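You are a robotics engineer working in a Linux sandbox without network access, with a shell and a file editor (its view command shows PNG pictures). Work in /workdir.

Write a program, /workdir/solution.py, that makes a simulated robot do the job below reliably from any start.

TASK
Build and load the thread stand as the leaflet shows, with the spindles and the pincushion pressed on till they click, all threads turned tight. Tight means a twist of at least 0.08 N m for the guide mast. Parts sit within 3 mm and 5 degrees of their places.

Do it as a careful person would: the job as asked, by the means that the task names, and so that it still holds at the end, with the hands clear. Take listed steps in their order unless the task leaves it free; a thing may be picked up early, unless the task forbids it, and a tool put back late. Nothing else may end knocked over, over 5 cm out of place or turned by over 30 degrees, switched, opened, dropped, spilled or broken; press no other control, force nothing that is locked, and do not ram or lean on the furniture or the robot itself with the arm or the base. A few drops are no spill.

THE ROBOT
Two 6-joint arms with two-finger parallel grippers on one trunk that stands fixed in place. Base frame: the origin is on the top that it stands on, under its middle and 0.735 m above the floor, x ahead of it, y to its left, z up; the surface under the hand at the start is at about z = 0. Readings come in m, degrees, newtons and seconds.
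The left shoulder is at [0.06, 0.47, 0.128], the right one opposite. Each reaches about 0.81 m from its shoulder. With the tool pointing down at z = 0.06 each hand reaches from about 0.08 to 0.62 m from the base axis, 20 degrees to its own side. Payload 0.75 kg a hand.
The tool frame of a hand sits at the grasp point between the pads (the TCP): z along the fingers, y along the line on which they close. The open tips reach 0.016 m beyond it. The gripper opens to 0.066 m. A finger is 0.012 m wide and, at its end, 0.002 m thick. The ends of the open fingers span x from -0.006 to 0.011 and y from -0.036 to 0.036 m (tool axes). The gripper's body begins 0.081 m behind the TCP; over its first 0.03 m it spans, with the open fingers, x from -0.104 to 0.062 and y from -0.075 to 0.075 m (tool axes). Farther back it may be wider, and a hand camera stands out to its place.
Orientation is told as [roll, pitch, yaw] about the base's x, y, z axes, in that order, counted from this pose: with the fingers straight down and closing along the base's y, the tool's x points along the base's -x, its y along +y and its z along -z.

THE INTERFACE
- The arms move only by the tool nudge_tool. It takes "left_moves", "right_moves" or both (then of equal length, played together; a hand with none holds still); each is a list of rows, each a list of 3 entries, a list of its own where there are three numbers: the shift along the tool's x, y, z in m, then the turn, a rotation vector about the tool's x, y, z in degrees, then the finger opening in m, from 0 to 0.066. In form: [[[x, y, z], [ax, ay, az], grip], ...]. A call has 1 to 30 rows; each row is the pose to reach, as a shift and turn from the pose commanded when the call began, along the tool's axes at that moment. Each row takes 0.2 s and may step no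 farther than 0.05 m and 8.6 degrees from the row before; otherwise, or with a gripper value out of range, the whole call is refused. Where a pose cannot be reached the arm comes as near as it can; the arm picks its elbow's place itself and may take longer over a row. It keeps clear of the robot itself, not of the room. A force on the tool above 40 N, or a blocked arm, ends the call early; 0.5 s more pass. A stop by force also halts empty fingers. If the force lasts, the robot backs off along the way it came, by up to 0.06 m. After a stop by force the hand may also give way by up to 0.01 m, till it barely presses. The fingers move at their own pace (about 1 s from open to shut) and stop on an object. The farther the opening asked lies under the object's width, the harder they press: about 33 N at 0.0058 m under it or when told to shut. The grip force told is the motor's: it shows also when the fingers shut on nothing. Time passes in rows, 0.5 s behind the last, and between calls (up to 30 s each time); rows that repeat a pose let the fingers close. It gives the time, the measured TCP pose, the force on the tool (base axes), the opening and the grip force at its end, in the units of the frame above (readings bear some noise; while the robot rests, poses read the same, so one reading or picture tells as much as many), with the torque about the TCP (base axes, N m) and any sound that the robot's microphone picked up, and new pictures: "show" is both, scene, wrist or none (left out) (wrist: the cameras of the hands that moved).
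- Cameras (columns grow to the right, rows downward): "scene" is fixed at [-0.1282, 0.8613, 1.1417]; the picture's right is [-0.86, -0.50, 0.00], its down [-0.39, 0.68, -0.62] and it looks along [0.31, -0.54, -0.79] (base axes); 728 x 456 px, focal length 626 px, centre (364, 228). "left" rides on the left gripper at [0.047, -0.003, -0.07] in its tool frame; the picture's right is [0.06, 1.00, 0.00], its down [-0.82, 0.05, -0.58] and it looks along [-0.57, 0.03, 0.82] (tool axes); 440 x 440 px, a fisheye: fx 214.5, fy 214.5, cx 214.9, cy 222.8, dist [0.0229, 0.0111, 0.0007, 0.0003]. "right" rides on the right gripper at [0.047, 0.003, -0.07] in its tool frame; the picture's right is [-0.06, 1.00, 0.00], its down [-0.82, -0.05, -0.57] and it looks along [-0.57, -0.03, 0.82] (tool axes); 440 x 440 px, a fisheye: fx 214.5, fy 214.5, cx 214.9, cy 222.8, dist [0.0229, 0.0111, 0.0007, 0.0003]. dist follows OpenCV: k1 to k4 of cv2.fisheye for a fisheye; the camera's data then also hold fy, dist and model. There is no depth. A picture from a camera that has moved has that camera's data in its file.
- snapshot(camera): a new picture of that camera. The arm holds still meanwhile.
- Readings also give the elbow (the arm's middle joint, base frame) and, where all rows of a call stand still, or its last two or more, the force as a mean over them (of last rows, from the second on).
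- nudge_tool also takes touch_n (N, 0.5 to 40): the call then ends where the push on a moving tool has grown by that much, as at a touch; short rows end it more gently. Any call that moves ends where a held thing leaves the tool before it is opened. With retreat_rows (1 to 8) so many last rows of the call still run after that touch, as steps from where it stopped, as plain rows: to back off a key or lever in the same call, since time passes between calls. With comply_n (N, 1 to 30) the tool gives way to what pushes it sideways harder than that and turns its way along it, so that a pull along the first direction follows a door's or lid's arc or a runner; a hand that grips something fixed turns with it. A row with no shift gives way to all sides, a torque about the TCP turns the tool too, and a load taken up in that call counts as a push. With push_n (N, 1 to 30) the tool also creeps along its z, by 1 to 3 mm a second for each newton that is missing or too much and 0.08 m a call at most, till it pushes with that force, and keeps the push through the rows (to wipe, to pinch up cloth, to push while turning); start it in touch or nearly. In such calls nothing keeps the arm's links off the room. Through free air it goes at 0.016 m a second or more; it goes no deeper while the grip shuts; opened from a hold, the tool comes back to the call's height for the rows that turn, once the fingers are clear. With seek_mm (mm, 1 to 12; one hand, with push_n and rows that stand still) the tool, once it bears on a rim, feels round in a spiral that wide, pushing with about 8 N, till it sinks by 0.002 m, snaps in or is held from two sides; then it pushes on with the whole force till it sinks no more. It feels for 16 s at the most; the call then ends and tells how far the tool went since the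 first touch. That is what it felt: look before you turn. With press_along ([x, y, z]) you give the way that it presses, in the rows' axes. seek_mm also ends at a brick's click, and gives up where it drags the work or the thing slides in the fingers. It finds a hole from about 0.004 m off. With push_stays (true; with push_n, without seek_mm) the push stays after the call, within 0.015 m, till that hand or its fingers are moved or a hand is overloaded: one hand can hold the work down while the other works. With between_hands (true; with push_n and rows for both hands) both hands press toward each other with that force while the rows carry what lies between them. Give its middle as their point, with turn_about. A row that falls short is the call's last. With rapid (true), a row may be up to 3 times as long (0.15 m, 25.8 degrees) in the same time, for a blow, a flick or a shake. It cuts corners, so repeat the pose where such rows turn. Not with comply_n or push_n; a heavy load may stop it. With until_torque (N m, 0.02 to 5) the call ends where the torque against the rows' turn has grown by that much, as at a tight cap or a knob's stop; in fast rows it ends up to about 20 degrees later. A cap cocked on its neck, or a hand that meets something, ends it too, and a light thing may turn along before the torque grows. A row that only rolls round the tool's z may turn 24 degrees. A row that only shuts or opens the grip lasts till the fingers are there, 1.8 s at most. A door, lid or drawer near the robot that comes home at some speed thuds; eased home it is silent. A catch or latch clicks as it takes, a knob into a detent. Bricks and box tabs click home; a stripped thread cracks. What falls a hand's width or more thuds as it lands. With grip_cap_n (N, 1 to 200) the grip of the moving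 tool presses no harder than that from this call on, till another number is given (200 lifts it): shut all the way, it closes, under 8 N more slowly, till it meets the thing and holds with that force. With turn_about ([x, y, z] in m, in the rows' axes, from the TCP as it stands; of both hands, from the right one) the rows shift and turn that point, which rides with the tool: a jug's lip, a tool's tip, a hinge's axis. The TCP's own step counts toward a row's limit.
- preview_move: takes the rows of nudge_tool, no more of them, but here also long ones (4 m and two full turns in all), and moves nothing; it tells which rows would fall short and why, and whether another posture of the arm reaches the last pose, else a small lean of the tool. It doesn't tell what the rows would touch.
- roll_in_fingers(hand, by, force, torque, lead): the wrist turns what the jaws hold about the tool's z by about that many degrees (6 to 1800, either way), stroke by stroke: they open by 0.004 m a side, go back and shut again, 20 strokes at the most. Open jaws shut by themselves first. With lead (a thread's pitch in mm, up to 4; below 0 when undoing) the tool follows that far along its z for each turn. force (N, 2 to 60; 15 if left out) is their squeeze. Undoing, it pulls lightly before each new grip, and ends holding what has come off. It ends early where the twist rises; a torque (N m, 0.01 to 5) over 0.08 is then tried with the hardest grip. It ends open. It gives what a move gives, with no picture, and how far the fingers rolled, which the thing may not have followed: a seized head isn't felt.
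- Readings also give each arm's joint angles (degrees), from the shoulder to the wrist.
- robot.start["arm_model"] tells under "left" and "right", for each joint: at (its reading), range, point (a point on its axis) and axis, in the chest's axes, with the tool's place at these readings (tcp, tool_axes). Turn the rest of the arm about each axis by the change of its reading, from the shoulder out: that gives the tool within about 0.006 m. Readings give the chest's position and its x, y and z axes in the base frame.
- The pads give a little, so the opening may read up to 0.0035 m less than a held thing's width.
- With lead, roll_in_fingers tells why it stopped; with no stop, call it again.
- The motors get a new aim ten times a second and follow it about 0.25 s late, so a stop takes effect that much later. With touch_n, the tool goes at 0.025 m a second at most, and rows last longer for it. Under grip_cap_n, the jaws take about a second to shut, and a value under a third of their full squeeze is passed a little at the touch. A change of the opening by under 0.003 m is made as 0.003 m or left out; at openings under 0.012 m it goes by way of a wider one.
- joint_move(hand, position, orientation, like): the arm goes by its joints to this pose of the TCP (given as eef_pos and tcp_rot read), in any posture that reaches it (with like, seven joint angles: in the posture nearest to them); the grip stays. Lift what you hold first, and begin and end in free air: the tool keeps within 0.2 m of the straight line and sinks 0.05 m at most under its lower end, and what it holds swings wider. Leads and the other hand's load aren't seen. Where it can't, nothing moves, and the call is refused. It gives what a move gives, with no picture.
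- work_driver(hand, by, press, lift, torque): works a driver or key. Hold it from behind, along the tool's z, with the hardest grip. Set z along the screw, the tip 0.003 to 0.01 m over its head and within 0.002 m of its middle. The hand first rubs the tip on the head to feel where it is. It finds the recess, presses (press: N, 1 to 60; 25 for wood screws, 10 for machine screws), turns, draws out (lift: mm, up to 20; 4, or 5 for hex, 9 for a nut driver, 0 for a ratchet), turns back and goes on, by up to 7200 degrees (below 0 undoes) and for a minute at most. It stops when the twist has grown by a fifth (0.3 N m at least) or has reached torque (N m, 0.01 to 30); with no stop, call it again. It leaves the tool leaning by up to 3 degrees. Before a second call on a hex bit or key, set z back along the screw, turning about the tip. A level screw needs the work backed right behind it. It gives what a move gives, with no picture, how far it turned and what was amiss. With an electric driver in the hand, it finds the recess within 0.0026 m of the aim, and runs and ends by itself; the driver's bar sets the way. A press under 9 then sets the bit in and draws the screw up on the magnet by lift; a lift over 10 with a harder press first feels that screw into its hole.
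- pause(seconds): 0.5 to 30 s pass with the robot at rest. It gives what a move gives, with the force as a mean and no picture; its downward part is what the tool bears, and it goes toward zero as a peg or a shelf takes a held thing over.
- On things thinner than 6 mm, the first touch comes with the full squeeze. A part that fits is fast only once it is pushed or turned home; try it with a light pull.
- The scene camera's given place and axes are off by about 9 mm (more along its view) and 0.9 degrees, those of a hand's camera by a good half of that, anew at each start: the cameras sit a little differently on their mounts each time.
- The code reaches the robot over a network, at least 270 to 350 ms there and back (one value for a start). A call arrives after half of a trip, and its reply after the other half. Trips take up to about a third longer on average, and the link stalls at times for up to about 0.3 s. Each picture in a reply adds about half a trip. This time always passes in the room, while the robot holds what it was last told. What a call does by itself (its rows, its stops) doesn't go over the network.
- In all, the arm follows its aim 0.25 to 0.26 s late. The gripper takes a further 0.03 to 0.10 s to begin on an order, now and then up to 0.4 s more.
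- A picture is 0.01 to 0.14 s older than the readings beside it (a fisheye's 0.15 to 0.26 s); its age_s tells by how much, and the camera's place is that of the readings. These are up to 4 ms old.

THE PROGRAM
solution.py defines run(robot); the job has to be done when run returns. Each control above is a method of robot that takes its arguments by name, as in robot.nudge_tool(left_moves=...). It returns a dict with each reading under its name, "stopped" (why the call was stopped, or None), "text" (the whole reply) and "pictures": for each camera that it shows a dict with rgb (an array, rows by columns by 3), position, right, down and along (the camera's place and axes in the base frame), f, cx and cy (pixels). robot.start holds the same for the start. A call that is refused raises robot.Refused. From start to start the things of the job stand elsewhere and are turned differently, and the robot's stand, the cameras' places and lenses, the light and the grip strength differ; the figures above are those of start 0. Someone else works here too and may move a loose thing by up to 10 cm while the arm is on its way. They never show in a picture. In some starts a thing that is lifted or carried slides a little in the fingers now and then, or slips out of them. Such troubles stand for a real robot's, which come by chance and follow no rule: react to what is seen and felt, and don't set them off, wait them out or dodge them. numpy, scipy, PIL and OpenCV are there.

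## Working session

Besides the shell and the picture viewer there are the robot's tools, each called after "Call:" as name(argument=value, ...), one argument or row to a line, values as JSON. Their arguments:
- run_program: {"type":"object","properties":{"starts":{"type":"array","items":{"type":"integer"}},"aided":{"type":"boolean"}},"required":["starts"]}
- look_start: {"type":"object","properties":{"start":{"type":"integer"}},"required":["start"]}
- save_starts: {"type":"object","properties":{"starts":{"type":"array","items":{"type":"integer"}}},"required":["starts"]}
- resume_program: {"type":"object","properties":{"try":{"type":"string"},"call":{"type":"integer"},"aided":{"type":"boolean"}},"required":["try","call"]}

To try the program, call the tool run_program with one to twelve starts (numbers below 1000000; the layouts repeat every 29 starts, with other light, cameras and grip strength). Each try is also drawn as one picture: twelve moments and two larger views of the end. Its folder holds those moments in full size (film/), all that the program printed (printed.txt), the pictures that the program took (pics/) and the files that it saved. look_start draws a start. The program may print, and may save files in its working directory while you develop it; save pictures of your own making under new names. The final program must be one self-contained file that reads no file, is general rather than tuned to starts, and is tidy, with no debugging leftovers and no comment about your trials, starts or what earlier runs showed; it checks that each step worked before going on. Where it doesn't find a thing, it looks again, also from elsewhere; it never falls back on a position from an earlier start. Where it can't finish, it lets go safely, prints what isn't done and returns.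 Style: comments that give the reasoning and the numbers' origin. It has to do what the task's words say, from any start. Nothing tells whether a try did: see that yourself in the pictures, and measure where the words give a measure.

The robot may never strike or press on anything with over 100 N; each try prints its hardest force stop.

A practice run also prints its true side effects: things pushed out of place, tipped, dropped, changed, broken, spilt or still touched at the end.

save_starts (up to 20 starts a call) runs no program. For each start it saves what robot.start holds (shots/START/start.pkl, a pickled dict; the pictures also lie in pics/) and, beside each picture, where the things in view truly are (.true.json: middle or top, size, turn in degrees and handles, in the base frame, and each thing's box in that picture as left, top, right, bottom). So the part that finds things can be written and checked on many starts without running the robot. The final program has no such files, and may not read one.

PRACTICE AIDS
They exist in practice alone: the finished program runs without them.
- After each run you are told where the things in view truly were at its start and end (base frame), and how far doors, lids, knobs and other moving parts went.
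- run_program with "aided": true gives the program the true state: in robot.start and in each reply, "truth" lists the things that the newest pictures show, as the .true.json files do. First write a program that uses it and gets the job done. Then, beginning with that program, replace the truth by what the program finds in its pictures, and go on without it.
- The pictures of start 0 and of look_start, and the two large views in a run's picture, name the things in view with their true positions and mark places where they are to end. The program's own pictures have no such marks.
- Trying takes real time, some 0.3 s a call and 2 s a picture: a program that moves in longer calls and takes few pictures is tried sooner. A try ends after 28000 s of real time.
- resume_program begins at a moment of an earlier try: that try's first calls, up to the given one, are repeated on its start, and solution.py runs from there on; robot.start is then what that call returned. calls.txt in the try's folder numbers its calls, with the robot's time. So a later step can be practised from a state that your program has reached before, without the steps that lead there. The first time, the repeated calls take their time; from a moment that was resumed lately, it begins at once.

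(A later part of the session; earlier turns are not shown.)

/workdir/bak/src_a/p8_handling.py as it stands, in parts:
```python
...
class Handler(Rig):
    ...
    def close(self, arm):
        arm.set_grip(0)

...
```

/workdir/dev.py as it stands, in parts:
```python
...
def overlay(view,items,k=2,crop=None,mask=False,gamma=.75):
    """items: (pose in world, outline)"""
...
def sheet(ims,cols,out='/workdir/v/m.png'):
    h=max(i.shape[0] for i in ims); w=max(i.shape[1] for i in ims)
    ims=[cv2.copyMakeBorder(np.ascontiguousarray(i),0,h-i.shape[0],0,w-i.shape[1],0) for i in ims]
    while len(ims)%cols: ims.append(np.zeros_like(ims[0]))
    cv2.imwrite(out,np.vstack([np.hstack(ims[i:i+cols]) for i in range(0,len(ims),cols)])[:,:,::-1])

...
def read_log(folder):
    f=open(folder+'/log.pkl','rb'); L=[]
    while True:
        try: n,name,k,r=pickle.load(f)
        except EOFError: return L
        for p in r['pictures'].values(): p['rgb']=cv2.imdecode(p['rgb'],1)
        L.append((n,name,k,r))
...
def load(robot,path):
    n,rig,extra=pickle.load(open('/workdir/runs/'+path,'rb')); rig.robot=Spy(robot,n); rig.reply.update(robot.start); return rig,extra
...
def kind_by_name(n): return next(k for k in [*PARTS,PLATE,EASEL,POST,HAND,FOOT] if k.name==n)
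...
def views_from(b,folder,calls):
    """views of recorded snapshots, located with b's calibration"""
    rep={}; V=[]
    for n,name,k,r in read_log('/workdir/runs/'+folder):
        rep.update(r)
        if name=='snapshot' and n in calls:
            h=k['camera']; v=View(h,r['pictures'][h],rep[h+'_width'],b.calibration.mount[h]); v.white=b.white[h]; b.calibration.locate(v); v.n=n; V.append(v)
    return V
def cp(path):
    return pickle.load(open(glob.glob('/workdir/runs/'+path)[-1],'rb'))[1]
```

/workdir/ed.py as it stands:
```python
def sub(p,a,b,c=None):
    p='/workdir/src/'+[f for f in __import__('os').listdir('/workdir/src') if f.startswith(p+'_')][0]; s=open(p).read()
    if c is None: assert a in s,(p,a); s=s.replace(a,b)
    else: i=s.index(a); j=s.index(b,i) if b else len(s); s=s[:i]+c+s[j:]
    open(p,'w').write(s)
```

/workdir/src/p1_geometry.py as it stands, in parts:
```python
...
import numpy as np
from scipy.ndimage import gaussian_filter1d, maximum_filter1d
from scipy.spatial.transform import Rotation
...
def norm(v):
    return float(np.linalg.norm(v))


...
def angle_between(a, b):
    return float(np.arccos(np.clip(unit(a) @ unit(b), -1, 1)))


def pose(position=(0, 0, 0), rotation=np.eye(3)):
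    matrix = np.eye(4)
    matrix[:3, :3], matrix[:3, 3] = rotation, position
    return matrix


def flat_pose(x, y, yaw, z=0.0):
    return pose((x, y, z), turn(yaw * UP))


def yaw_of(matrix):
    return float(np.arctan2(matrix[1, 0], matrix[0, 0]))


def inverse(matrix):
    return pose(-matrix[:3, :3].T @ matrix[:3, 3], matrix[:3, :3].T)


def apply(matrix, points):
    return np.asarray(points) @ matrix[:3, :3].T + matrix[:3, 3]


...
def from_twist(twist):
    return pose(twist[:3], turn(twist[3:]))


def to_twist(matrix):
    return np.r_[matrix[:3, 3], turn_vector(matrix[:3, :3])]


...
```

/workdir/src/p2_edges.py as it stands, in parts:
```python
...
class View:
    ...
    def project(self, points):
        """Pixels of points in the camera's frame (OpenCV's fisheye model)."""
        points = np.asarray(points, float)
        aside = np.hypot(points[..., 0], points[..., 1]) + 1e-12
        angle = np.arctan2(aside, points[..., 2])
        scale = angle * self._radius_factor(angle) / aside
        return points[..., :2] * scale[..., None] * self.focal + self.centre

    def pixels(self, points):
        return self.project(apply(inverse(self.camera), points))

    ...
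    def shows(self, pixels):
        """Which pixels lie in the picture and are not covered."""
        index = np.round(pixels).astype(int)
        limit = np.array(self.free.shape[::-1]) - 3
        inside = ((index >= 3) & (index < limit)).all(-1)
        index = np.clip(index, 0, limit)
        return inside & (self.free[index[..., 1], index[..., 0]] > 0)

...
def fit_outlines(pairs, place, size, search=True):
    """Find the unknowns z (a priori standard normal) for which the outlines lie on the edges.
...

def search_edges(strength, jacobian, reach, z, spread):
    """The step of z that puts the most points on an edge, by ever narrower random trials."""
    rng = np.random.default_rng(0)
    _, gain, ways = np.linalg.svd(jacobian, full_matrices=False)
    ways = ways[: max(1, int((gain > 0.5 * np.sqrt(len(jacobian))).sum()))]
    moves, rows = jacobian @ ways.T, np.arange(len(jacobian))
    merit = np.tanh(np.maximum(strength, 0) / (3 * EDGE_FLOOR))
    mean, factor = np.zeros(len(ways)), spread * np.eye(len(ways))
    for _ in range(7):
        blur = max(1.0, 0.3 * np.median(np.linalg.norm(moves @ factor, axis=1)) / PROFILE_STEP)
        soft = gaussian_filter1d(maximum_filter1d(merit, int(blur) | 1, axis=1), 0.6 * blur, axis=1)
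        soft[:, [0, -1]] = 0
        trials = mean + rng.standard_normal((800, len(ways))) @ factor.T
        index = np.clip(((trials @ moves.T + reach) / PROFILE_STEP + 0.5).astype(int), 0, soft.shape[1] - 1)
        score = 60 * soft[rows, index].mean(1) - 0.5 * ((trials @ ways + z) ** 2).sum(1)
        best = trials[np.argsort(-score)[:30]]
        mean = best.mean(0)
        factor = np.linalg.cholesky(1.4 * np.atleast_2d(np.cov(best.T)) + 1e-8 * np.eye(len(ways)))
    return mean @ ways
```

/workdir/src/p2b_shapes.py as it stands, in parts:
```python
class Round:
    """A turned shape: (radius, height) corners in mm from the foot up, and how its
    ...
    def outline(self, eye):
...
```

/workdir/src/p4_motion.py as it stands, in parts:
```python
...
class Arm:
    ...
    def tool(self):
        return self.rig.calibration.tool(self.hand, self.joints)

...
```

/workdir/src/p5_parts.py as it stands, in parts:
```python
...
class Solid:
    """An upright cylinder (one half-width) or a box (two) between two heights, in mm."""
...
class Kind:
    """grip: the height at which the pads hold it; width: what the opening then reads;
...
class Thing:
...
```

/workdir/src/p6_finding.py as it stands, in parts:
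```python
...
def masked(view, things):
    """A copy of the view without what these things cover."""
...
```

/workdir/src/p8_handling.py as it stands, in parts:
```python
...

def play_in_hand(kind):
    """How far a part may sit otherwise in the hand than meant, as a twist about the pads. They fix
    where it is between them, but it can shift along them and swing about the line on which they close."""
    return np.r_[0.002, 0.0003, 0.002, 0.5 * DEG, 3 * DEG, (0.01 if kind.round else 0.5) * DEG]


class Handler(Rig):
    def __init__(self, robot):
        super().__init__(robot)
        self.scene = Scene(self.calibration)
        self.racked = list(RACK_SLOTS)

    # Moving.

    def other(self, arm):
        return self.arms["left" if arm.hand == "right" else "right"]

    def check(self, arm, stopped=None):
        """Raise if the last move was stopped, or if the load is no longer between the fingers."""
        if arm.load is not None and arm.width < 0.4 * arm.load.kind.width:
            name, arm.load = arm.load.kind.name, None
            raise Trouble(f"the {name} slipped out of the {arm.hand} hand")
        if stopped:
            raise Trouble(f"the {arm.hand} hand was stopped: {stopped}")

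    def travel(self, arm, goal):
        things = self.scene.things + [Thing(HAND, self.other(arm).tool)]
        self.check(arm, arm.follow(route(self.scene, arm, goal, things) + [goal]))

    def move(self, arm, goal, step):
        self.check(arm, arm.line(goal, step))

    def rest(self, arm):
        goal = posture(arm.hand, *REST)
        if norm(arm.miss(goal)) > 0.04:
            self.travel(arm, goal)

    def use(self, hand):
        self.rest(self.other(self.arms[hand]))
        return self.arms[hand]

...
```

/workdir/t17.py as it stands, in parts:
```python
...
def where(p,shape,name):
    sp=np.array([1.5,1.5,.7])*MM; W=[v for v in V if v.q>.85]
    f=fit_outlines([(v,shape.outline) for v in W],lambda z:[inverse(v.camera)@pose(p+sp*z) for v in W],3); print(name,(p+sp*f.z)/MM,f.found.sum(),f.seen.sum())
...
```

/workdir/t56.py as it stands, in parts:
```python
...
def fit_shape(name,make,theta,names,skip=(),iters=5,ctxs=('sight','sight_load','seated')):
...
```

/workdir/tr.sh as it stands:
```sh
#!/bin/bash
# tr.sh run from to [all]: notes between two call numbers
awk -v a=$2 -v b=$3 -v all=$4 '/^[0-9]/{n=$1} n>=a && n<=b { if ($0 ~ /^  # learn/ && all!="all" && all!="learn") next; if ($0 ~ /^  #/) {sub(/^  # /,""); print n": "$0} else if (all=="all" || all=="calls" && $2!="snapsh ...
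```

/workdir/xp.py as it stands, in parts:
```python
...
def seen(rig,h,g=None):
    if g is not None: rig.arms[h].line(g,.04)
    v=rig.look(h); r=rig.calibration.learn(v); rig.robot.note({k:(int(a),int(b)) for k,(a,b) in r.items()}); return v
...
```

View /workdir/v/m.png

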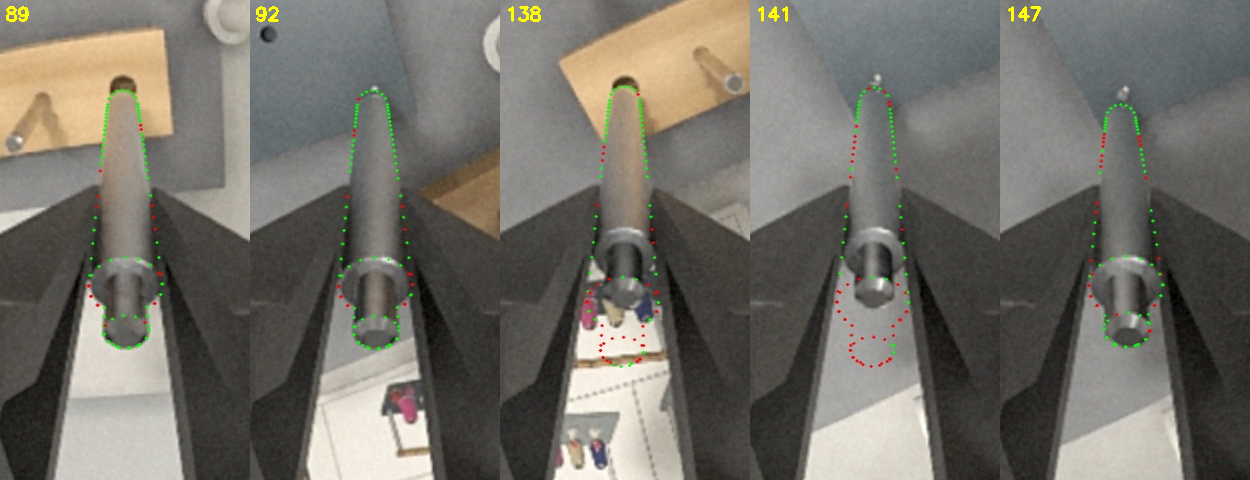

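```bash
cd /workdir && W=150 ./tr.sh 025_start3 520 615 learn | grep learn | tr '\n' ';' | sed "s/learn//g; s/('mat', 'plate')//g"; cat > t57.py <<'E'
from dev import *
b=cp('025_start3/cp_step12_569.pkl'); V=views_from(b,'025_start3',[481,521,561,569,601,614]); ims=[]
for v in V:
    m=masked(v,[t for t in b.scene.things if t.carrier is b.scene.plate and (v.n>530 or 'cone' not in t.kind.name[-4:])]); ims.append(overlay(m,[(b.scene.plate.pose,plate_outline),(b.scene.mat,mat_outline)],k=1,mask=True))
sheet(ims,3)
E
python3 t57.py
```

```text
521:   [51. 44.] [51 47] 2.3;529:   [47. 58.] [47 66] 1.5;532:   [27. 0.] [28 0] 1.2;534:   [16. 0.] [16 0] 1.0;534:  ['mat'] [16.] [16] 1.0;538:   [23. 0.] [25 0] 0.7;540:   [12. 27.] [12 27] 0.9;542:   [6. 28.] [6 28] 1.4;547:   [13. 30.] [13 30] 0.8;551:   [11. 0.] [14 0] 2.3;551:  ['mat'] [11.] [14] 2.3;553:   [4. 0.] [11 0] 0.4;553:  ['mat'] [4.] [11] 0.4;557:   [5. 0.] [14 0] 0.3;557:  ['mat'] [5.] [14] 0.3;561:   [12. 27.] [12 32] 1.0;569:   [16. 30.] [16 35] 0.6;572:   [32. 0.] [32 0] 1.2;574:   [15. 0.] [15 0] 1.1;574:  ['mat'] [15.] [15] 1.1;578:   [31. 0.] [31 0] 1.4;580:   [12. 27.] [13 27] 1.3;582:   [6. 27.] [6 27] 1.1;587:   [13. 31.] [13 31] 1.0;591:   [9. 0.] [14 0] 1.9;591:  ['mat'] [9.] [14] 1.9;593:   [3. 0.] [11 0] 0.0;593:  ['mat'] [3.] [11] 0.0;597:   [7. 0.] [14 0] 0.2;597:  ['mat'] [7.] [14] 0.2;601:   [9. 23.] [9 24] 0.5;601:   [9. 22.] [9 23] 0.4;605:   [51. 67.] [55 85] 2.3;608:   [27. 94.] [27 100] 1.7;611:   [48. 50.] [55 60] 3.2;611:   [51. 57.] [55 87] 2.3;611:   [27. 96.] [27 100] 1.9;611:   [48. 48.] [55 58] 2.7;614:   [9. 23.] [9 23] 1.6;614:   [9. 24.] [9 25] 0.7;
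```

View /workdir/v/m.png

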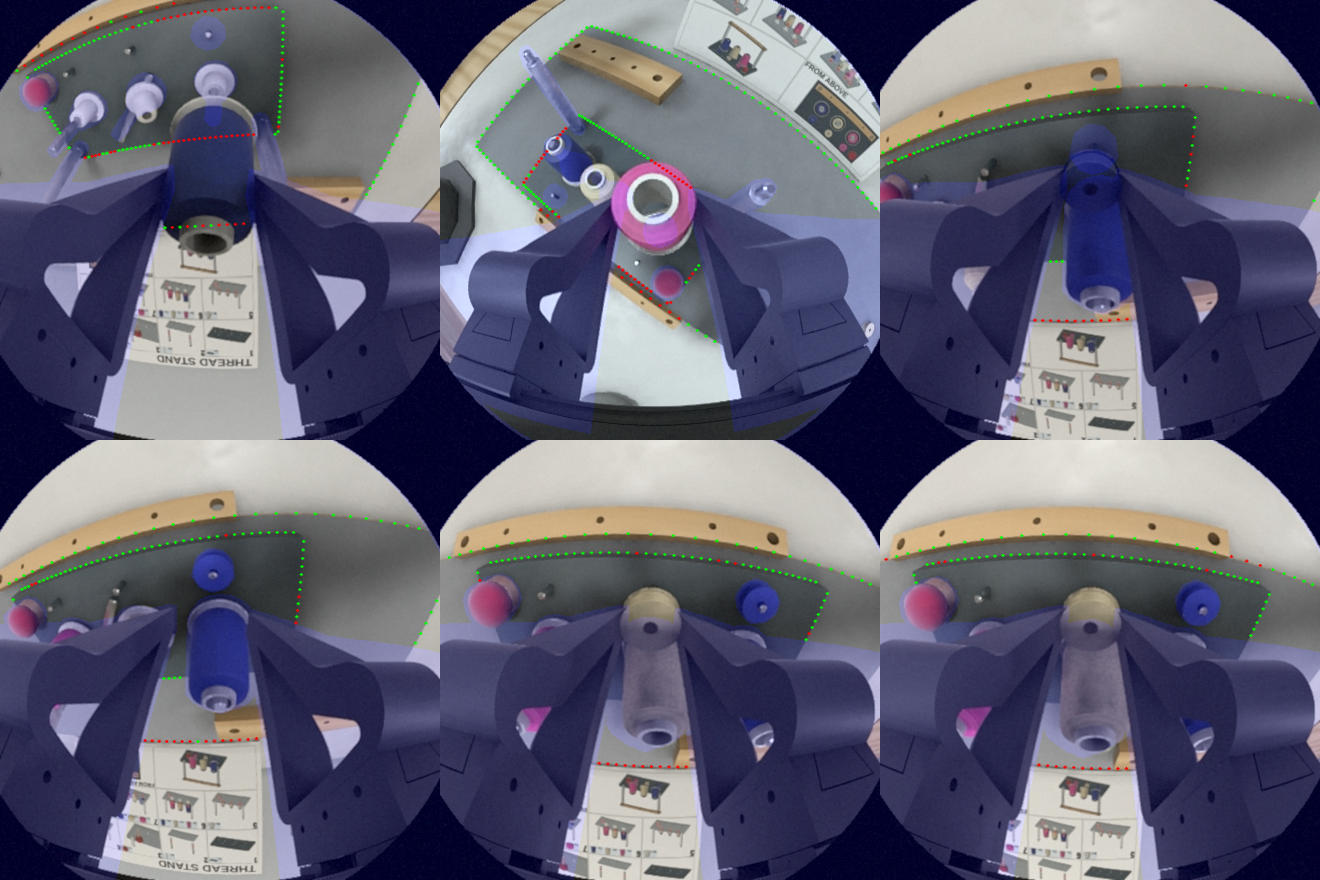

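```bash
cd /workdir && cat > t58.py <<'E'
from dev import *
for run,ns in(('025_start3',(278,356,369,408,422,442,450,481,569)),('025_start4',(320,332,340,353,385,398,404))):
    for n,name,k,r in read_log('runs/'+run):
        if n in ns and 'truth' in r:
            T=r['truth']; B=[t for t in T if 'base' in t['name']]
            if not B: continue
            if n==ns[0]: print(B[0],[t for t in T if 'spindle' in t['name']][0])
            B=B[0]; M=inverse(flat_pose(*B['centre'][:2],(B.get('turn') or B.get('yaw') or 0)*DEG))
            print(n,[(t['name'][-7:],(apply(M,t['centre'])/MM).round(1).tolist(),t['tilt']) for t in T if norm(np.array(t['centre'][:2])-B['centre'][:2])<.125 and any(w in t['name'] for w in('spindle','holder'))])
E
python3 t58.py | cut -c1-600
```

```text
{'name': 'thread stand base', 'centre': [0.287, 0.174, 0.024], 'size': [0.26, 0.13, 0.03], 'yaw': -90.0, 'tilt': 0, 'foot_top_z': [0.009, 0.039]} {'name': 'steel spindle', 'centre': [0.287, 0.242, 0.058], 'size': [0.008, 0.008, 0.09], 'yaw': 1.0, 'tilt': 0, 'foot_top_z': [0.013, 0.103]}
278 [('spindle', [-68.0, 0.0, 58.0], 0)]
356 [('spindle', [-68.0, 0.0, 58.0], 0), ('spindle', [17.0, 14.0, 27.0], 90), ('spindle', [68.0, -1.0, 58.0], 0)]
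369 [(' holder', [-68.0, -1.0, 138.0], 2), ('spindle', [-68.0, 0.0, 58.0], 0), ('spindle', [17.0, 14.0, 27.0], 90), ('spindle', [68.0, -1.0, 58.0], 0)]
408 [(' holder', [-67.0, -0.2, 38.0], 0), ('spindle', [-68.0, -0.2, 58.0], 0), ('spindle', [17.7, 15.3, 27.0], 90), ('spindle', [68.0, 0.2, 58.0], 0)]
422 [(' holder', [-67.0, -0.2, 38.0], 0), (' holder', [1.0, -1.0, 135.0], 2), ('spindle', [-68.0, -0.2, 58.0], 0), ('spindle', [17.7, 15.3, 27.0], 90), ('spindle', [68.0, 0.2, 58.0], 0)]
442 [(' holder', [-67.0, -0.2, 38.0], 0), (' holder', [66.0, 1.2, 138.0], 2), (' holder', [-2.1, 7.0, 43.0], 22), ('spindle', [-68.0, -0.2, 58.0], 0), ('spindle', [18.7, 16.3, 27.0], 90), ('spindle', [68.0, 1.2, 58.0], 0)]
450 [(' holder', [-67.0, -0.2, 38.0], 0), (' holder', [68.0, 0.2, 38.0], 0), (' holder', [-2.1, 7.0, 43.0], 22), ('spindle', [-68.0, -0.2, 58.0], 0), ('spindle', [18.7, 16.3, 27.0], 90), ('spindle', [68.0, 0.2, 58.0], 0)]
481 [(' holder', [-67.0, -0.2, 38.0], 0), (' holder', [68.0, 0.2, 38.0], 0), (' holder', [-2.1, 7.0, 43.0], 22), ('spindle', [-68.0, -0.2, 58.0], 0), ('spindle', [18.7, 16.3, 27.0], 90), ('spindle', [68.0, 0.2, 58.0], 0)]
569 [(' holder', [-67.0, -0.2, 38.0], 0), (' holder', [68.0, 1.2, 38.0], 1), (' holder', [-4.0, -1.1, 38.0], 0), ('spindle', [-68.0, -0.2, 58.0], 0), ('spindle', [38.0, -0.3, 27.0], 90), ('spindle', [69.0, 0.2, 58.0], 2)]
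{'name': 'thread stand base', 'centre': [0.298, 0.16, 0.024], 'size': [0.26, 0.13, 0.03], 'yaw': -105.0, 'tilt': 0, 'foot_top_z': [0.009, 0.039]} {'name': 'steel spindle', 'centre': [0.316, 0.226, 0.058], 'size': [0.008, 0.008, 0.09], 'yaw': -11.0, 'tilt': 0, 'foot_top_z': [0.013, 0.103]}
320 [('spindle', [-68.4, 0.3, 58.0], 0), ('spindle', [0.0, 0.0, 58.0], 0), ('spindle', [68.2, 0.7, 58.0], 0)]
332 [(' holder', [-68.0, 2.5, 138.0], 4), ('spindle', [-68.4, 0.3, 58.0], 0), ('spindle', [0.0, 0.0, 58.0], 0), ('spindle', [68.2, 0.7, 58.0], 0)]
340 [(' holder', [-68.4, 0.3, 38.0], 0), ('spindle', [-68.4, 0.3, 58.0], 0), ('spindle', [0.0, 0.0, 58.0], 0), ('spindle', [68.2, 0.7, 58.0], 0)]
353 [(' holder', [0.7, 1.2, 138.0], 3), (' holder', [-68.4, 0.3, 38.0], 0), ('spindle', [-68.4, 0.3, 58.0], 0), ('spindle', [0.0, 0.0, 58.0], 0), ('spindle', [68.2, 0.7, 58.0], 0)]
385 [(' holder', [1.0, 0.3, 38.0], 0), (' holder', [-68.2, -0.7, 38.0], 0), ('spindle', [-67.2, -0.4, 58.0], 0), ('spindle', [0.0, 0.0, 58.0], 0), ('spindle', [68.4, -0.3, 58.0], 0)]
398 [(' holder', [1.0, 0.3, 38.0], 0), (' holder', [68.6, 2.9, 137.0], 4), (' holder', [-68.2, -0.7, 38.0], 0), ('spindle', [-67.2, -0.4, 58.0], 0), ('spindle', [0.0, 0.0, 58.0], 0), ('spindle', [68.4, -0.3, 58.0], 0)]
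404 [(' holder', [1.0, 0.3, 38.0], 0), (' holder', [67.1, 4.5, 141.0], 48), (' holder', [-68.2, -0.7, 38.0], 0), ('spindle', [-68.2, -0.7, 58.0], 0), ('spindle', [0.0, 0.0, 58.0], 0), ('spindle', [68.0, -2.5, 58.0], 3)]
```

```bash
cd /workdir
python3 - <<'E'
from ed import sub
sub('p5','MAST = Kind("mast",','CONES = [','''MAST = Kind("mast",
            Round([(7, 0), (7, 136), (3.8, 136), (3.8, 148), (3, 149)], ANY_SHADE,
                  [(7, 136, ANY_SHADE), (3, 149, ANY_SHADE)], spacing=1.5).outline,
            [Solid(7, 0, 136), Solid(3.8, 136, 149)], (), 82, 12.5, [90])
SPINDLE = Kind("spindle", Round([(3.9, 0), (3.9, 89), (3, 90)], ANY_SHADE, [(3, 90, ANY_SHADE)], spacing=1).outline,
               [Solid(3.9, 0, 90)], (), 38, 6.6, [90])
HOLDER = Kind("cone holder",
              Round([(18, 3.7), (18, 4), (11.4, 4), (8.6, 30)], BRIGHTER, [(4.25, 30, DARKER)]).outline,
              [Solid(18, 0, 4), Solid(11.5, 4, 16), Solid(10, 16, 30)], (), 18, 19.5, [107, 180])
CUSHION = Kind("pincushion",
               Round([(15.1, 0), (15.1, 10), (14, 10)]
                     + [(16.5 * np.cos(angle), 16.5 + 12 * np.sin(angle)) for angle in np.linspace(-0.3, 1.4, 7)],
                     RED.look, [(4, 0, DARKER), (15.1, 0, WOOD.look)]).outline,
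               [Solid(15.1, 0, 11), Solid(16.5, 11, 23), Solid(11, 23, 28)], (WOOD, RED), 17, 32, [83, 180])
''')
sub('p2b','min(count, 24)','min(count, 14)')
sub('p2','def edge_profiles(','''def any_shade(outline):
    """The outline for a close fit: a colour's edge lies inside a shaded or shiny rim."""
    return lambda eye: outline(eye) * np.r_[np.ones(12), 0] + np.r_[np.zeros(12), 1]


def edge_profiles(''')
E
cat ed.py; cat > t59.py <<'E'
from dev import *
P=[o for o in pickle.load(open('parts025.pkl','rb')) if o['ctx']=='sight_load']
T={}
for run in('025_start3','025_start4'):
    for n,name,k,r in read_log('runs/'+run):
        if name=='snapshot': T[run,n]=r['truth']
for o in P:
    t=T[o['run'],o['n']]; k=kind_by_name(o['kind']); base=[x for x in t if 'base' in x['name']]
    M=flat_pose(*base[0]['centre'][:2],yaw_of(o['plate']),MAT_TOP)@inverse(o['plate']) if base else np.eye(4)
    c=apply(M@o['pose'],k.middle); tt=min(t,key=lambda x:norm(np.array(x['centre'])-c))
    o['true_c']=apply(inverse(M@o['view'].tool),tt['centre']); o['true_tilt']=tt['tilt']; o['has_base']=bool(base)
pickle.dump(P,open('inhand025.pkl','wb'))
E
python3 t59.py
```

```text
def sub(p,a,b,c=None):
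    p='/workdir/src/'+[f for f in __import__('os').listdir('/workdir/src') if f.startswith(p+'_')][0]; s=open(p).read()
    if c is None: assert a in s,(p,a); s=s.replace(a,b)
    else: i=s.index(a); j=s.index(b,i) if b else len(s); s=s[:i]+c+s[j:]
    open(p,'w').write(s)
```

```bash
cd /workdir && python3 - <<'E'
from ed import sub
sub('p2','def search_edges(','''def rough_merits(view, poses, edges):
    """From 0 to 1 for each of many poses in the camera's frame: how well these edge points lie,
    to within a few pixels, on edges that run their way."""
    rgb = np.float32(view.rgb / view.white)
    level = cv2.GaussianBlur(rgb.mean(2), (0, 0), 4) + 12
    down, right = (gaussian_filter(rgb, (0.8, 0.8, 0), order=order) for order in ((1, 0, 0), (0, 1, 0)))
    # Doubling a slope's angle makes rising and falling edges alike.
    slopes = gaussian_filter(((right + 1j * down) ** 2).mean(2) / level**2, 1.2)
    pixel, ahead = (view.project(points @ poses[:, :3, :3].transpose(0, 2, 1) + poses[:, None, :3, 3])
                    for points in (edges[:, :3], edges[:, :3] + 1e-4 * edges[:, 3:6]))
    column, row = np.moveaxis(np.clip(pixel.round().astype(int), 0, len(slopes) - 1), -1, 0)
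    across = -(slopes[row, column] / np.exp(2j * np.angle((ahead - pixel) @ [1, 1j]))).real
    return np.where(view.shows(pixel), np.tanh(np.sqrt(np.maximum(across, 0)) / (2 * EDGE_FLOOR)), 0.4).mean(1)


def search_edges(''')
sub('p1','from scipy.ndimage import gaussian_filter1d, maximum_filter1d','from scipy.ndimage import gaussian_filter, gaussian_filter1d, maximum_filter1d')
sub('p8','def play_in_hand(kind):','class Handler','''def play_in_hand(kind):
    """How far a part may sit otherwise in the hand than meant, as a twist about the pads. They fix
    where it is between them, but it can shift along them and swing about the line on which they close."""
    return np.r_[0.0012, 0.0003, 0.0015, 0.4 * DEG, 0.8 * DEG, (0.01 if kind.round else 0.4) * DEG]


def slid(in_hand, twist):
    return pose(PAD) @ from_twist(twist) @ pose(-PAD) @ in_hand


def track(load, view, camera):
    """Correct the pose of a part in the hand, and tell whether it is recognised. It is taken to
    have slid or swung in the fingers only if that explains clearly more of its edges."""
    outline, back = any_shade(load.kind.outline), inverse(camera)

    def fit_near(start, doubt):
        factor = np.linalg.cholesky(doubt)
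        fit = fit_outlines([(view, outline)], lambda z: [back @ slid(start, factor @ z)], 6)
        return fit.found[0] / (fit.seen[0] + 3), slid(start, factor @ fit.z), factor @ np.linalg.inv(fit.weight) @ factor.T

    play = np.diag(play_in_hand(load.kind)) ** 2
    best = kept = fit_near(load.in_hand, load.doubt + 0.1**2 * play)
    if kept[0] < 0.85:
        shifts, leads = MM * np.mgrid[-8:8.1, 0:1, -12:16.1].reshape(3, -1).T, []
        for swing_angle in DEG * np.r_[-40:-10:4, -10:10:2, 10:41:4]:
            swung = slid(load.in_hand, np.r_[0, 0, 0, swing_angle * EY])
            poses = np.tile(swung, (len(shifts), 1, 1))
            poses[:, :3, 3] += shifts
            merits = rough_merits(view, back @ poses, outline(apply(inverse(swung), camera[:3, 3])))
            leads.append((merits.max() - 0.1 * abs(swing_angle), poses[merits.argmax()]))
        moved = max((fit_near(start, play + np.diag([0, 0, 0, 0, 2 * DEG, 0]) ** 2)
                     for _, start in sorted(leads, key=lambda lead: -lead[0])[:3]), key=lambda fit: fit[0])
        best = moved if moved[0] > kept[0] + 0.1 else kept
    if DEBUG: DEBUG("learn", "track", load.kind.name, to_twist(pose(-PAD) @ best[1] @ inverse(load.in_hand) @ pose(PAD)) * [1e3, 1e3, 1e3, 57, 57, 57], "%.2f %.2f" % (kept[0], moved[0] if kept[0] < 0.85 else 0))
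    if best[0] > 0.5:
        load.in_hand, load.doubt = best[1:]
    return best[0] > 0.5


''')
E
cat > t60.py <<'E'
import dev
from dev import *
P=pickle.load(open('inhand025.pkl','rb')); last=None; msg=[]
dev.DEBUG=lambda *a:msg.append(a[-2:])
ims=[]
for o in P:
    k=kind_by_name(o['kind']); v=o['view']
    if len(sys.argv)>1 and not any(a in k.name for a in sys.argv[1:]): continue
    H=inverse(v.tool)@o['pose']
    if last is None or last[0]!=k or last[1]!=o['run'] or o['n']-last[2]>10:
        t=Thing(k,None); pitch=np.arctan2(H[0,2],-H[2,2]); up=v.tool[2,:3]; true=np.arctan2(up[0],-up[2])
        t.in_hand=slid(H,np.r_[0,0,0,0,pitch-true,0]); t.doubt=np.diag(play_in_hand(k))**2; print()
    last=(k,o['run'],o['n']); t0=time.time(); ok=track(t,v,o['cit'])
    print(o['run'][-1],o['n'],k.name[-8:],'err',((apply(t.in_hand,k.middle)-o['true_c'])/MM).round(1),'' if o['has_base'] else '?','tilt %.0f/%d'%(angle_between((v.tool@t.in_hand)[:3,2],UP)/DEG,o['true_tilt']),msg[-1][0][[0,2,4]].round(1),msg[-1][1],'' if ok else 'LOST',end=' | ' if len(msg)%2 else '\n')
print('%.2f'%(time.time()-t0))
E
python3 t60.py | sed 's/  */ /g'
```

```text
3 49 uide bar err [ 0.3 -0.7 0.5] tilt 0/0 [ 0. 0.2 -0.2] 0.97 0.00 | 
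3 57 e holder err [ 1.5 -0.5 -0.3] tilt 1/0 [ 0.2 -0.3 0.5] 0.76 0.79 
3 59 e holder err [ 2.2 -0.5 0.7] tilt 1/2 [-0. 0.3 0.2] 0.76 0.75 | 3 61 e holder err [ 1.6 -0.6 0.5] tilt 2/3 [-0.1 -0.1 -0.1] 0.80 0.75 

3 97 mast err [1.7 0.7 1. ] tilt 1/1 [ 0. 0. -0.9] 0.70 0.71 | 3 100 mast err [ 1.1 -0.4 -0.6] tilt 0/0 [-0.1 0.2 -0.1] 0.70 0.75 

3 144 mast err [ 2. -0.2 0.5] tilt 1/1 [ 0.2 -0.1 -0.4] 0.75 0.67 | 3 147 mast err [ 0.2 0.8 -0.5] tilt 0/0 [-0.1 0.2 -0. ] 0.68 0.71 
3 153 mast err [-2.3 0.7 -1. ] tilt 0/2 [-0.4 -0.7 0.3] 0.50 0.61 | 3 159 mast err [-0.2 0.9 -0.9] tilt 3/3 [0.4 0.9 2.5] 0.53 0.64 
3 165 mast err [-0.5 0.9 -0.1] tilt 2/3 [-0.1 -0.1 0.1] 0.56 0.60 | 3 171 mast err [ 0.1 0.9 -1.6] tilt 3/4 [ 0.9 -1.8 1.2] 0.52 0.62 
3 177 mast err [-0. 0.3 -1.5] tilt 3/4 [-0.1 0.1 0.2] 0.65 0.71 | 
3 218 ncushion err [ 22.7 -14.5 -97.9] tilt 0/0 [ 0.4 -3.5 -0.2] 0.95 0.00 
3 221 ncushion err [39.5 85.7 14.5] tilt 2/0 [ 0.2 -0.4 -0.1] 0.89 0.00 | 3 227 ncushion err [42.6 85.8 11.6] tilt 3/0 [ 0.1 -0.2 -0.1] 0.90 0.00 
3 233 ncushion err [38.8 86.7 9.2] tilt 4/0 [ 0.2 -0.2 -0. ] 0.89 0.00 | 3 239 ncushion err [38.5 85.1 6.6] tilt 5/0 [ 0.1 -0.1 0. ] 0.92 0.00 
3 245 ncushion err [39.3 85.6 9.7] tilt 5/0 [ 0. -0.1 0. ] 0.91 0.00 | 
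3 264 spindle err [3.7 0.5 1.1] tilt 0/0 [-0.5 0.7 0.1] 0.79 0.80 
3 268 spindle err [-0.8 -0.2 0.8] tilt 1/1 [ 0.1 -0.1 0.1] 0.82 0.64 | 
3 287 spindle err [-1.2 0.2 2. ] tilt 0/0 [-0.8 1.2 -0.1] 0.86 0.00 
3 290 spindle err [-5.1 4.9 4.4] tilt 5/1 [-1.1 3.4 4.1] 0.70 0.83 | 3 296 spindle err [-6. 4.2 1. ] tilt 4/4 [ 1.2 -4.2 -1.1] 0.49 0.72 
3 302 spindle err [-4.8 4. -3.5] tilt 5/6 [ 2. -3.8 0.5] 0.55 0.76 | 3 308 spindle err [-8.4 4.2 6.8] tilt 12/9 [-5.4 9.4 6.6] 0.49 0.73 
3 314 spindle err [-10.3 4.6 7.8] tilt 14/10 [-1.5 1.4 2.3] 0.54 0.67 | 
3 343 spindle err [-7.1 2.3 1.6] tilt 0/0 [-0.3 0.3 0.2] 0.83 0.74 
3 347 spindle err [-0.2 0.1 0.9] tilt 0/0 [-0.2 0.2 0.1] 0.83 0.84 | 
3 365 e holder err [-0.2 0.8 -0.3] tilt 0/0 [ 0.3 -0.7 0.3] 0.79 0.79 
3 369 e holder err [ 1. 0.6 -1.2] tilt 2/2 [ 0.1 -0.1 0.1] 0.75 0.83 | 
3 382 e holder err [-1. 0.9 0.4] tilt 24/22 [-2.4 -0.1 24.4] 0.51 0.72 
3 388 e holder err [-0.8 0.2 1. ] tilt 24/21 [ 0. 0. -0.2] 0.70 0.73 | 3 394 e holder err [-1.4 0.4 0.8] tilt 5/3 [-0.6 0.7 6.5] 0.44 0.74 
3 400 e holder err [-0.3 0.4 0.8] tilt 6/5 [-0.2 0.1 0.8] 0.77 0.78 | 
3 419 e holder err [ 2.4 1.2 -0.3] tilt 0/0 [ 0.5 -1. 0.3] 0.73 0.72 
3 422 e holder err [ 0.7 0.6 -1.7] tilt 2/2 [ 0. -0.1 0.1] 0.77 0.75 | 
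3 438 e holder err [0.4 1.1 1.1] tilt 0/1 [ 0.3 -0.9 0.1] 0.83 0.85 
3 442 e holder err [ 0.1 -0.3 -0.8] tilt 1/2 [ 0.1 -0.4 -0.1] 0.72 0.73 | 
3 460 lue cone err [-2.1 4.5 -3.6] tilt 3/0 [ 0.6 -0.9 -3.1] 0.59 0.69 
3 462 lue cone err [-0.5 -1.4 -4.2] tilt 2/1 [0.1 0.2 0.1] 0.56 0.66 | 3 464 lue cone err [-1. -1. -4.1] tilt 1/2 [0.1 0.1 0.1] 0.69 0.70 

3 478 lue cone err [-0.7 0.6 -3.6] tilt 1/0 [-0.5 0.4 -0.3] 0.63 0.61 | 3 481 lue cone err [-1.5 1.2 -2.6] tilt 2/2 [-0. -0. -0.1] 0.51 0.60 

3 497 ige cone err [ 1.1 1.3 -3.7] tilt 1/0 [ 0.3 0.7 -0.5] 0.56 0.55 | 3 500 ige cone err [ 1.1 0.9 -4. ] tilt 1/0 [ 0.1 -0. -0. ] 0.59 0.54 

3 517 ink cone err [-0.9 -2.1 -0.9] tilt 1/0 [-0.6 1.7 -1. ] 0.63 0.71 | 3 521 ink cone err [1.1 0.8 1.3] tilt 3/1 [0.5 0.9 3.6] 0.66 0.76 

3 538 e bobbin err [-2. -0.3 1.3] tilt 0/0 [ 0.5 -0.8 -0.1] 0.87 0.00 | 3 540 e bobbin err [-2. -1.3 1. ] tilt 1/1 [ 0. -0. 0.] 0.89 0.00 
3 542 e bobbin err [-2.2 -1.4 1.2] tilt 1/1 [ 0. -0.1 -0. ] 0.83 0.83 | 
3 557 e bobbin err [-0.3 0.4 0.1] tilt 0/0 [ 1.5 -3.1 -0. ] 0.93 0.00 
3 561 e bobbin err [-2.3 -0.2 4. ] tilt 9/2 [ -1.3 2.6 -10.6] 0.75 0.86 | 
3 578 e bobbin err [-1.4 0.3 0.5] tilt 0/0 [-0.4 0.4 -0.1] 0.85 0.00 
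3 580 e bobbin err [-1. -0.8 1.5] tilt 1/1 [-0.1 0.2 -0.1] 0.85 0.00 | 3 582 e bobbin err [-1.2 -1.1 0.8] tilt 1/1 [-0. -0. -0.1] 0.76 0.83 

3 597 e bobbin err [-1. -0.1 -0.6] tilt 0/0 [ 1.5 -3.1 -0.1] 0.87 0.00 | 
4 49 e holder err [ 3. -0.2 -0.7] tilt 1/0 [ 0.5 -1.1 0.8] 0.77 0.75 
4 51 e holder err [ 3.2 0.5 -1.4] tilt 2/3 [-0. 0.2 0.4] 0.80 0.78 | 4 53 e holder err [ 3.7 0.8 -1.3] tilt 3/4 [-0. -0.1 0. ] 0.82 0.86 

4 89 mast err [ 3. -0. -0.7] tilt 1/0 [ 0.2 -0.1 -1.1] 0.74 0.75 | 4 92 mast err [ 1.9 0.2 -1.8] tilt 0/1 [ 0.1 -0.4 -0.1] 0.67 0.68 
4 98 mast err [ 1.5 0.1 -1.4] tilt 0/0 [ 0.1 -0. -0.1] 0.69 0.71 | 
4 138 mast err [3.3 0.8 1.1] tilt 2/1 [ 2.6 13.1 1.5] 0.59 0.75 
4 141 mast err [1.2 1.2 0.3] tilt 1/2 [ 0.1 -0.3 0.1] 0.66 0.53 | 4 147 mast err [-2.3 0.7 2.3] tilt 4/3 [-1.7 -9.5 -4.9] 0.44 0.69 
4 153 mast err [-2.8 1.8 1.5] tilt 1/3 [ 0. -0.3 0.1] 0.69 0.74 | 
4 194 ncushion err [ 44.6 16.8 -107.7] tilt 1/0 [ 0.4 -2.6 -0.5] 0.88 0.00 
4 197 ncushion err [26. 89. 19.6] tilt 4/0 [ 0.1 -0.1 -0.2] 0.87 0.00 | 
4 217 spindle err [ 1.6 0.9 -0. ] tilt 1/1 [-0.6 0.6 -0.6] 0.85 0.83 
4 221 spindle err [-0.9 -0.9 0.4] tilt 1/1 [ 0.1 0.2 -0. ] 0.67 0.76 | 
4 238 spindle err [0.4 0.4 0.3] tilt 1/0 [-0.3 0.3 -0.4] 0.85 0.85 
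4 241 spindle err [-1.3 0.7 0.6] tilt 0/0 [-0. 0.5 0. ] 0.78 0.79 | 
4 257 spindle err [1.4 0.9 0.4] tilt 0/0 [-0.5 0.5 -0. ] 0.85 0.85 
4 261 spindle err [ 0.2 -0.3 0.8] tilt 0/0 [-0.1 0.3 0.1] 0.71 0.77 | 4 267 spindle err [-5.9 0.1 17.9] tilt 3/4 [-6. 16.5 -2.7] 0.61 0.77 
4 273 spindle err [-5.8 0.7 18. ] tilt 3/4 [-0.1 0.5 -0.1] 0.70 0.76 | 4 279 spindle err [-11.8 0.7 29.1] tilt 2/5 [-7. 10.5 0.9] 0.64 0.79 
4 285 spindle err [-12.2 1.5 29.7] tilt 3/5 [ 0. 0.2 -0.4] 0.75 0.70 | 4 291 spindle err [-10. 0.3 24. ] tilt 2/3 [ 5.9 -3.3 -5.8] 0.45 0.75 
4 297 spindle err [-19.3 0.8 3.5] tilt 25/6 [ 6.4 -12.9 -23.5] 0.49 0.79 | 4 303 spindle err [-13.2 0.3 -4.5] tilt 16/2 [ 6.2 -8.4 -0.5] 0.62 0.85 
4 309 spindle err [-9.9 0. -6.9] tilt 17/0 [ 1.5 -0.8 -0.5] 0.52 0.73 | 
4 329 e holder err [ 2.5 -0.1 0.3] tilt 1/1 [ 0.4 -0.7 0.8] 0.79 0.82 
4 332 e holder err [ 1.7 0.1 -0.7] tilt 2/4 [ 0.1 -0.2 0.1] 0.79 0.84 | 
4 349 e holder err [ 1.1 2.1 -0.6] tilt 1/0 [ 0.4 -1. 0.7] 0.81 0.81 
4 353 e holder err [ 2. -0.4 -0.5] tilt 2/3 [0.1 0. 0.4] 0.78 0.80 | 4 359 e holder err [ 4.6 0.2 -3.8] tilt 21/16 [ 0.7 -1.8 24.6] 0.45 0.59 
4 365 e holder err [0.7 0.5 0.2] tilt 23/20 [-4.3 5.9 16. ] 0.49 0.71 | 4 371 e holder err [-0.2 0.6 1.5] tilt 22/18 [-0. 0.1 -1. ] 0.70 0.71 
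4 377 e holder err [-0.8 0.6 0.8] tilt 22/17 [ 0.1 0.2 -0.3] 0.59 0.63 | 
4 394 e holder err [ 2.8 4.1 -2.5] tilt 23/21 [ 0.4 -0.7 21.8] 0.51 0.68 
4 398 e holder err [ 2.6 0.5 -3.3] tilt 2/4 [-0. 0.1 0.3] 0.65 0.68 | 4 404 e holder err [ 1.9 0.2 -4.7] tilt 33/48 [-2.8 1.2 34.9] 0.41 0.64 
0.93
```

```bash
cd /workdir && cat > t61.py <<'E'
from dev import *
P=pickle.load(open('inhand025.pkl','rb')); ns=[int(a) for a in sys.argv[1:]]; ims=[]; raw=[]
for o in P:
    if o['n']+(1000 if o['run'][-1]=='4' else 0) in ns:
        v=o['view']; k=kind_by_name(o['kind']); t=Thing(k,None); t.in_hand=inverse(v.tool)@o['pose']; t.doubt=np.diag(play_in_hand(k))**2; track(t,v,o['cit'])
        M=v.tool@t.in_hand; c=v.pixels(apply(M,1.9*k.middle)); w=26 if k is not HOLDER else 52; K=110/w
        ims.append(overlay(v,[(M,any_shade(k.outline))],K,(*c,w),mask=True)); raw.append(overlay(v,[],K,(*c,w),gamma=.6))
sheet(raw[:6]+ims[:6]+raw[6:]+ims[6:],6)
E
python3 t61.py 264 268 287 343 1221 1261 97 147 1089 1092 365 422
```

```text
(no output)
```

View /workdir/v/m.png

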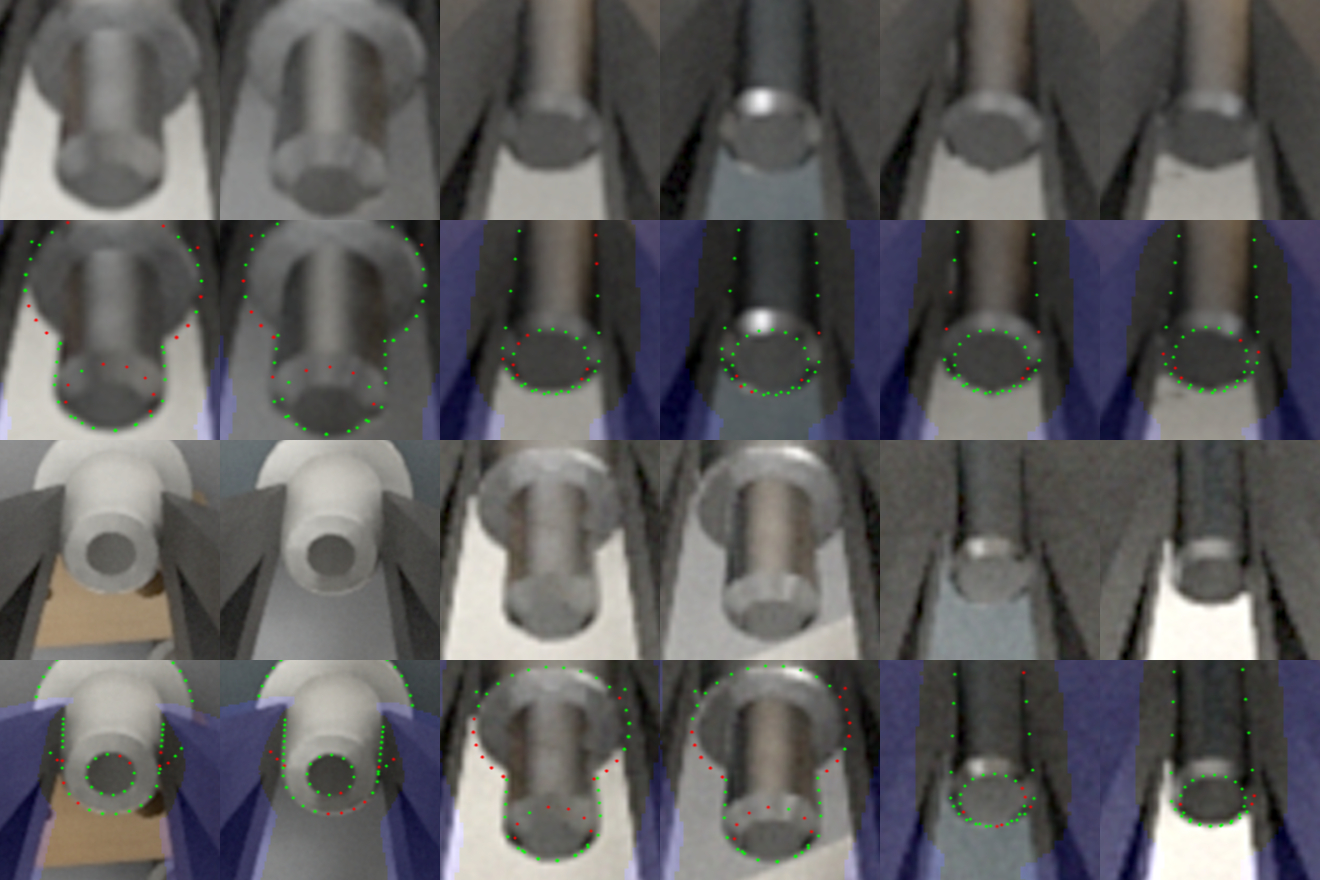

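```bash
cd /workdir && cat > t62.py <<'E'
from t56 import *
import t56
bad=(150,153,159,165,171,177,290,296,302,308,314,335,1138,1141,1147,1153,1267,1273,1279,1285,1291,1297,1303,1309)
fit_shape('mast',lambda r,c,zs,rp,cp,zt:Round([(r,0),(r,zs-c),(r-c,zs),(rp,zs),(rp,zt-cp),(rp-cp,zt)],A,[(r,zs-c,A),(rp,zt-cp,A),(rp-cp,zt,A)],spacing=1),[6.8,.7,136,3.75,1.4,149],'r c zs rp cp zt',skip=bad)
fit_shape('spindle',lambda r,c,zt:Round([(r,0),(r,zt-c),(r-c,zt)],A,[(r,zt-c,A),(r-c,zt,A)],spacing=.8),[3.8,1,90],'r c zt',skip=bad)
E
time python3 t62.py | cut -c1-700
```

```text
{'r': 6.8, 'c': 1.9, 'zs': 136.0, 'rp': 3.8, 'cp': 1.4, 'zt': 149.0} 0.747
{'r': 6.8, 'c': 1.5, 'zs': 136.0, 'rp': 3.8, 'cp': 1.4, 'zt': 149.4} 0.750
{'r': 6.8, 'c': 1.2, 'zs': 136.0, 'rp': 3.8, 'cp': 1.4, 'zt': 149.4} 0.750
{'r': 6.8, 'c': 1.4, 'zs': 136.2, 'rp': 4.0, 'cp': 1.6, 'zt': 149.6} 0.758
{'r': 7.0, 'c': 1.5, 'zs': 136.4, 'rp': 4.1, 'cp': 1.6, 'zt': 149.8} 0.763
97 [ -0.97  -0.98 123.81] pitch 0.3; 100 [ -1.42  -0.73 123.87] pitch 0.5; 144 [ -0.14   0.39 121.43] pitch 0.1; 147 [ -0.84  -0.24 120.99] pitch 0.5; 89 [ -0.55   0.44 122.54] pitch 0.7; 92 [ -2.52   0.77 121.61] pitch 1.8; 98 [ -3.17   0.95 121.82] pitch 2.0; 
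{'r': 3.8, 'c': -0.2, 'zt': 89.4} 0.761
{'r': 3.4, 'c': -0.2, 'zt': 89.4} 0.772
{'r': 3.4, 'c': -0.2, 'zt': 88.8} 0.788
{'r': 3.4, 'c': 0.0, 'zt': 88.4} 0.792
{'r': 3.4, 'c': 0.0, 'zt': 88.1} 0.794
264 [ 5.2  -0.12 70.21] pitch 1.6; 268 [ 5.99  0.13 69.47] pitch 1.4; 287 [ 3.18 -0.66 70.6 ] pitch 2.1; 343 [ 5.1   0.09 73.67] pitch 1.3; 347 [ 5.39 -0.01 72.04] pitch 1.7; 217 [ 4.54 -0.09 69.52] pitch 2.9; 221 [ 4.19  0.13 72.06] pitch 2.3; 238 [ 4.69 -0.43 70.1 ] pitch 2.4; 241 [ 4.63 -0.26 70.35] pitch 2.7; 257 [ 5.56  0.16 69.7 ] pitch 2.6; 261 [ 5.98  0.05 71.26] pitch 1.5; 
real	0m22.487s
user	0m22.377s
sys	0m0.087s
```

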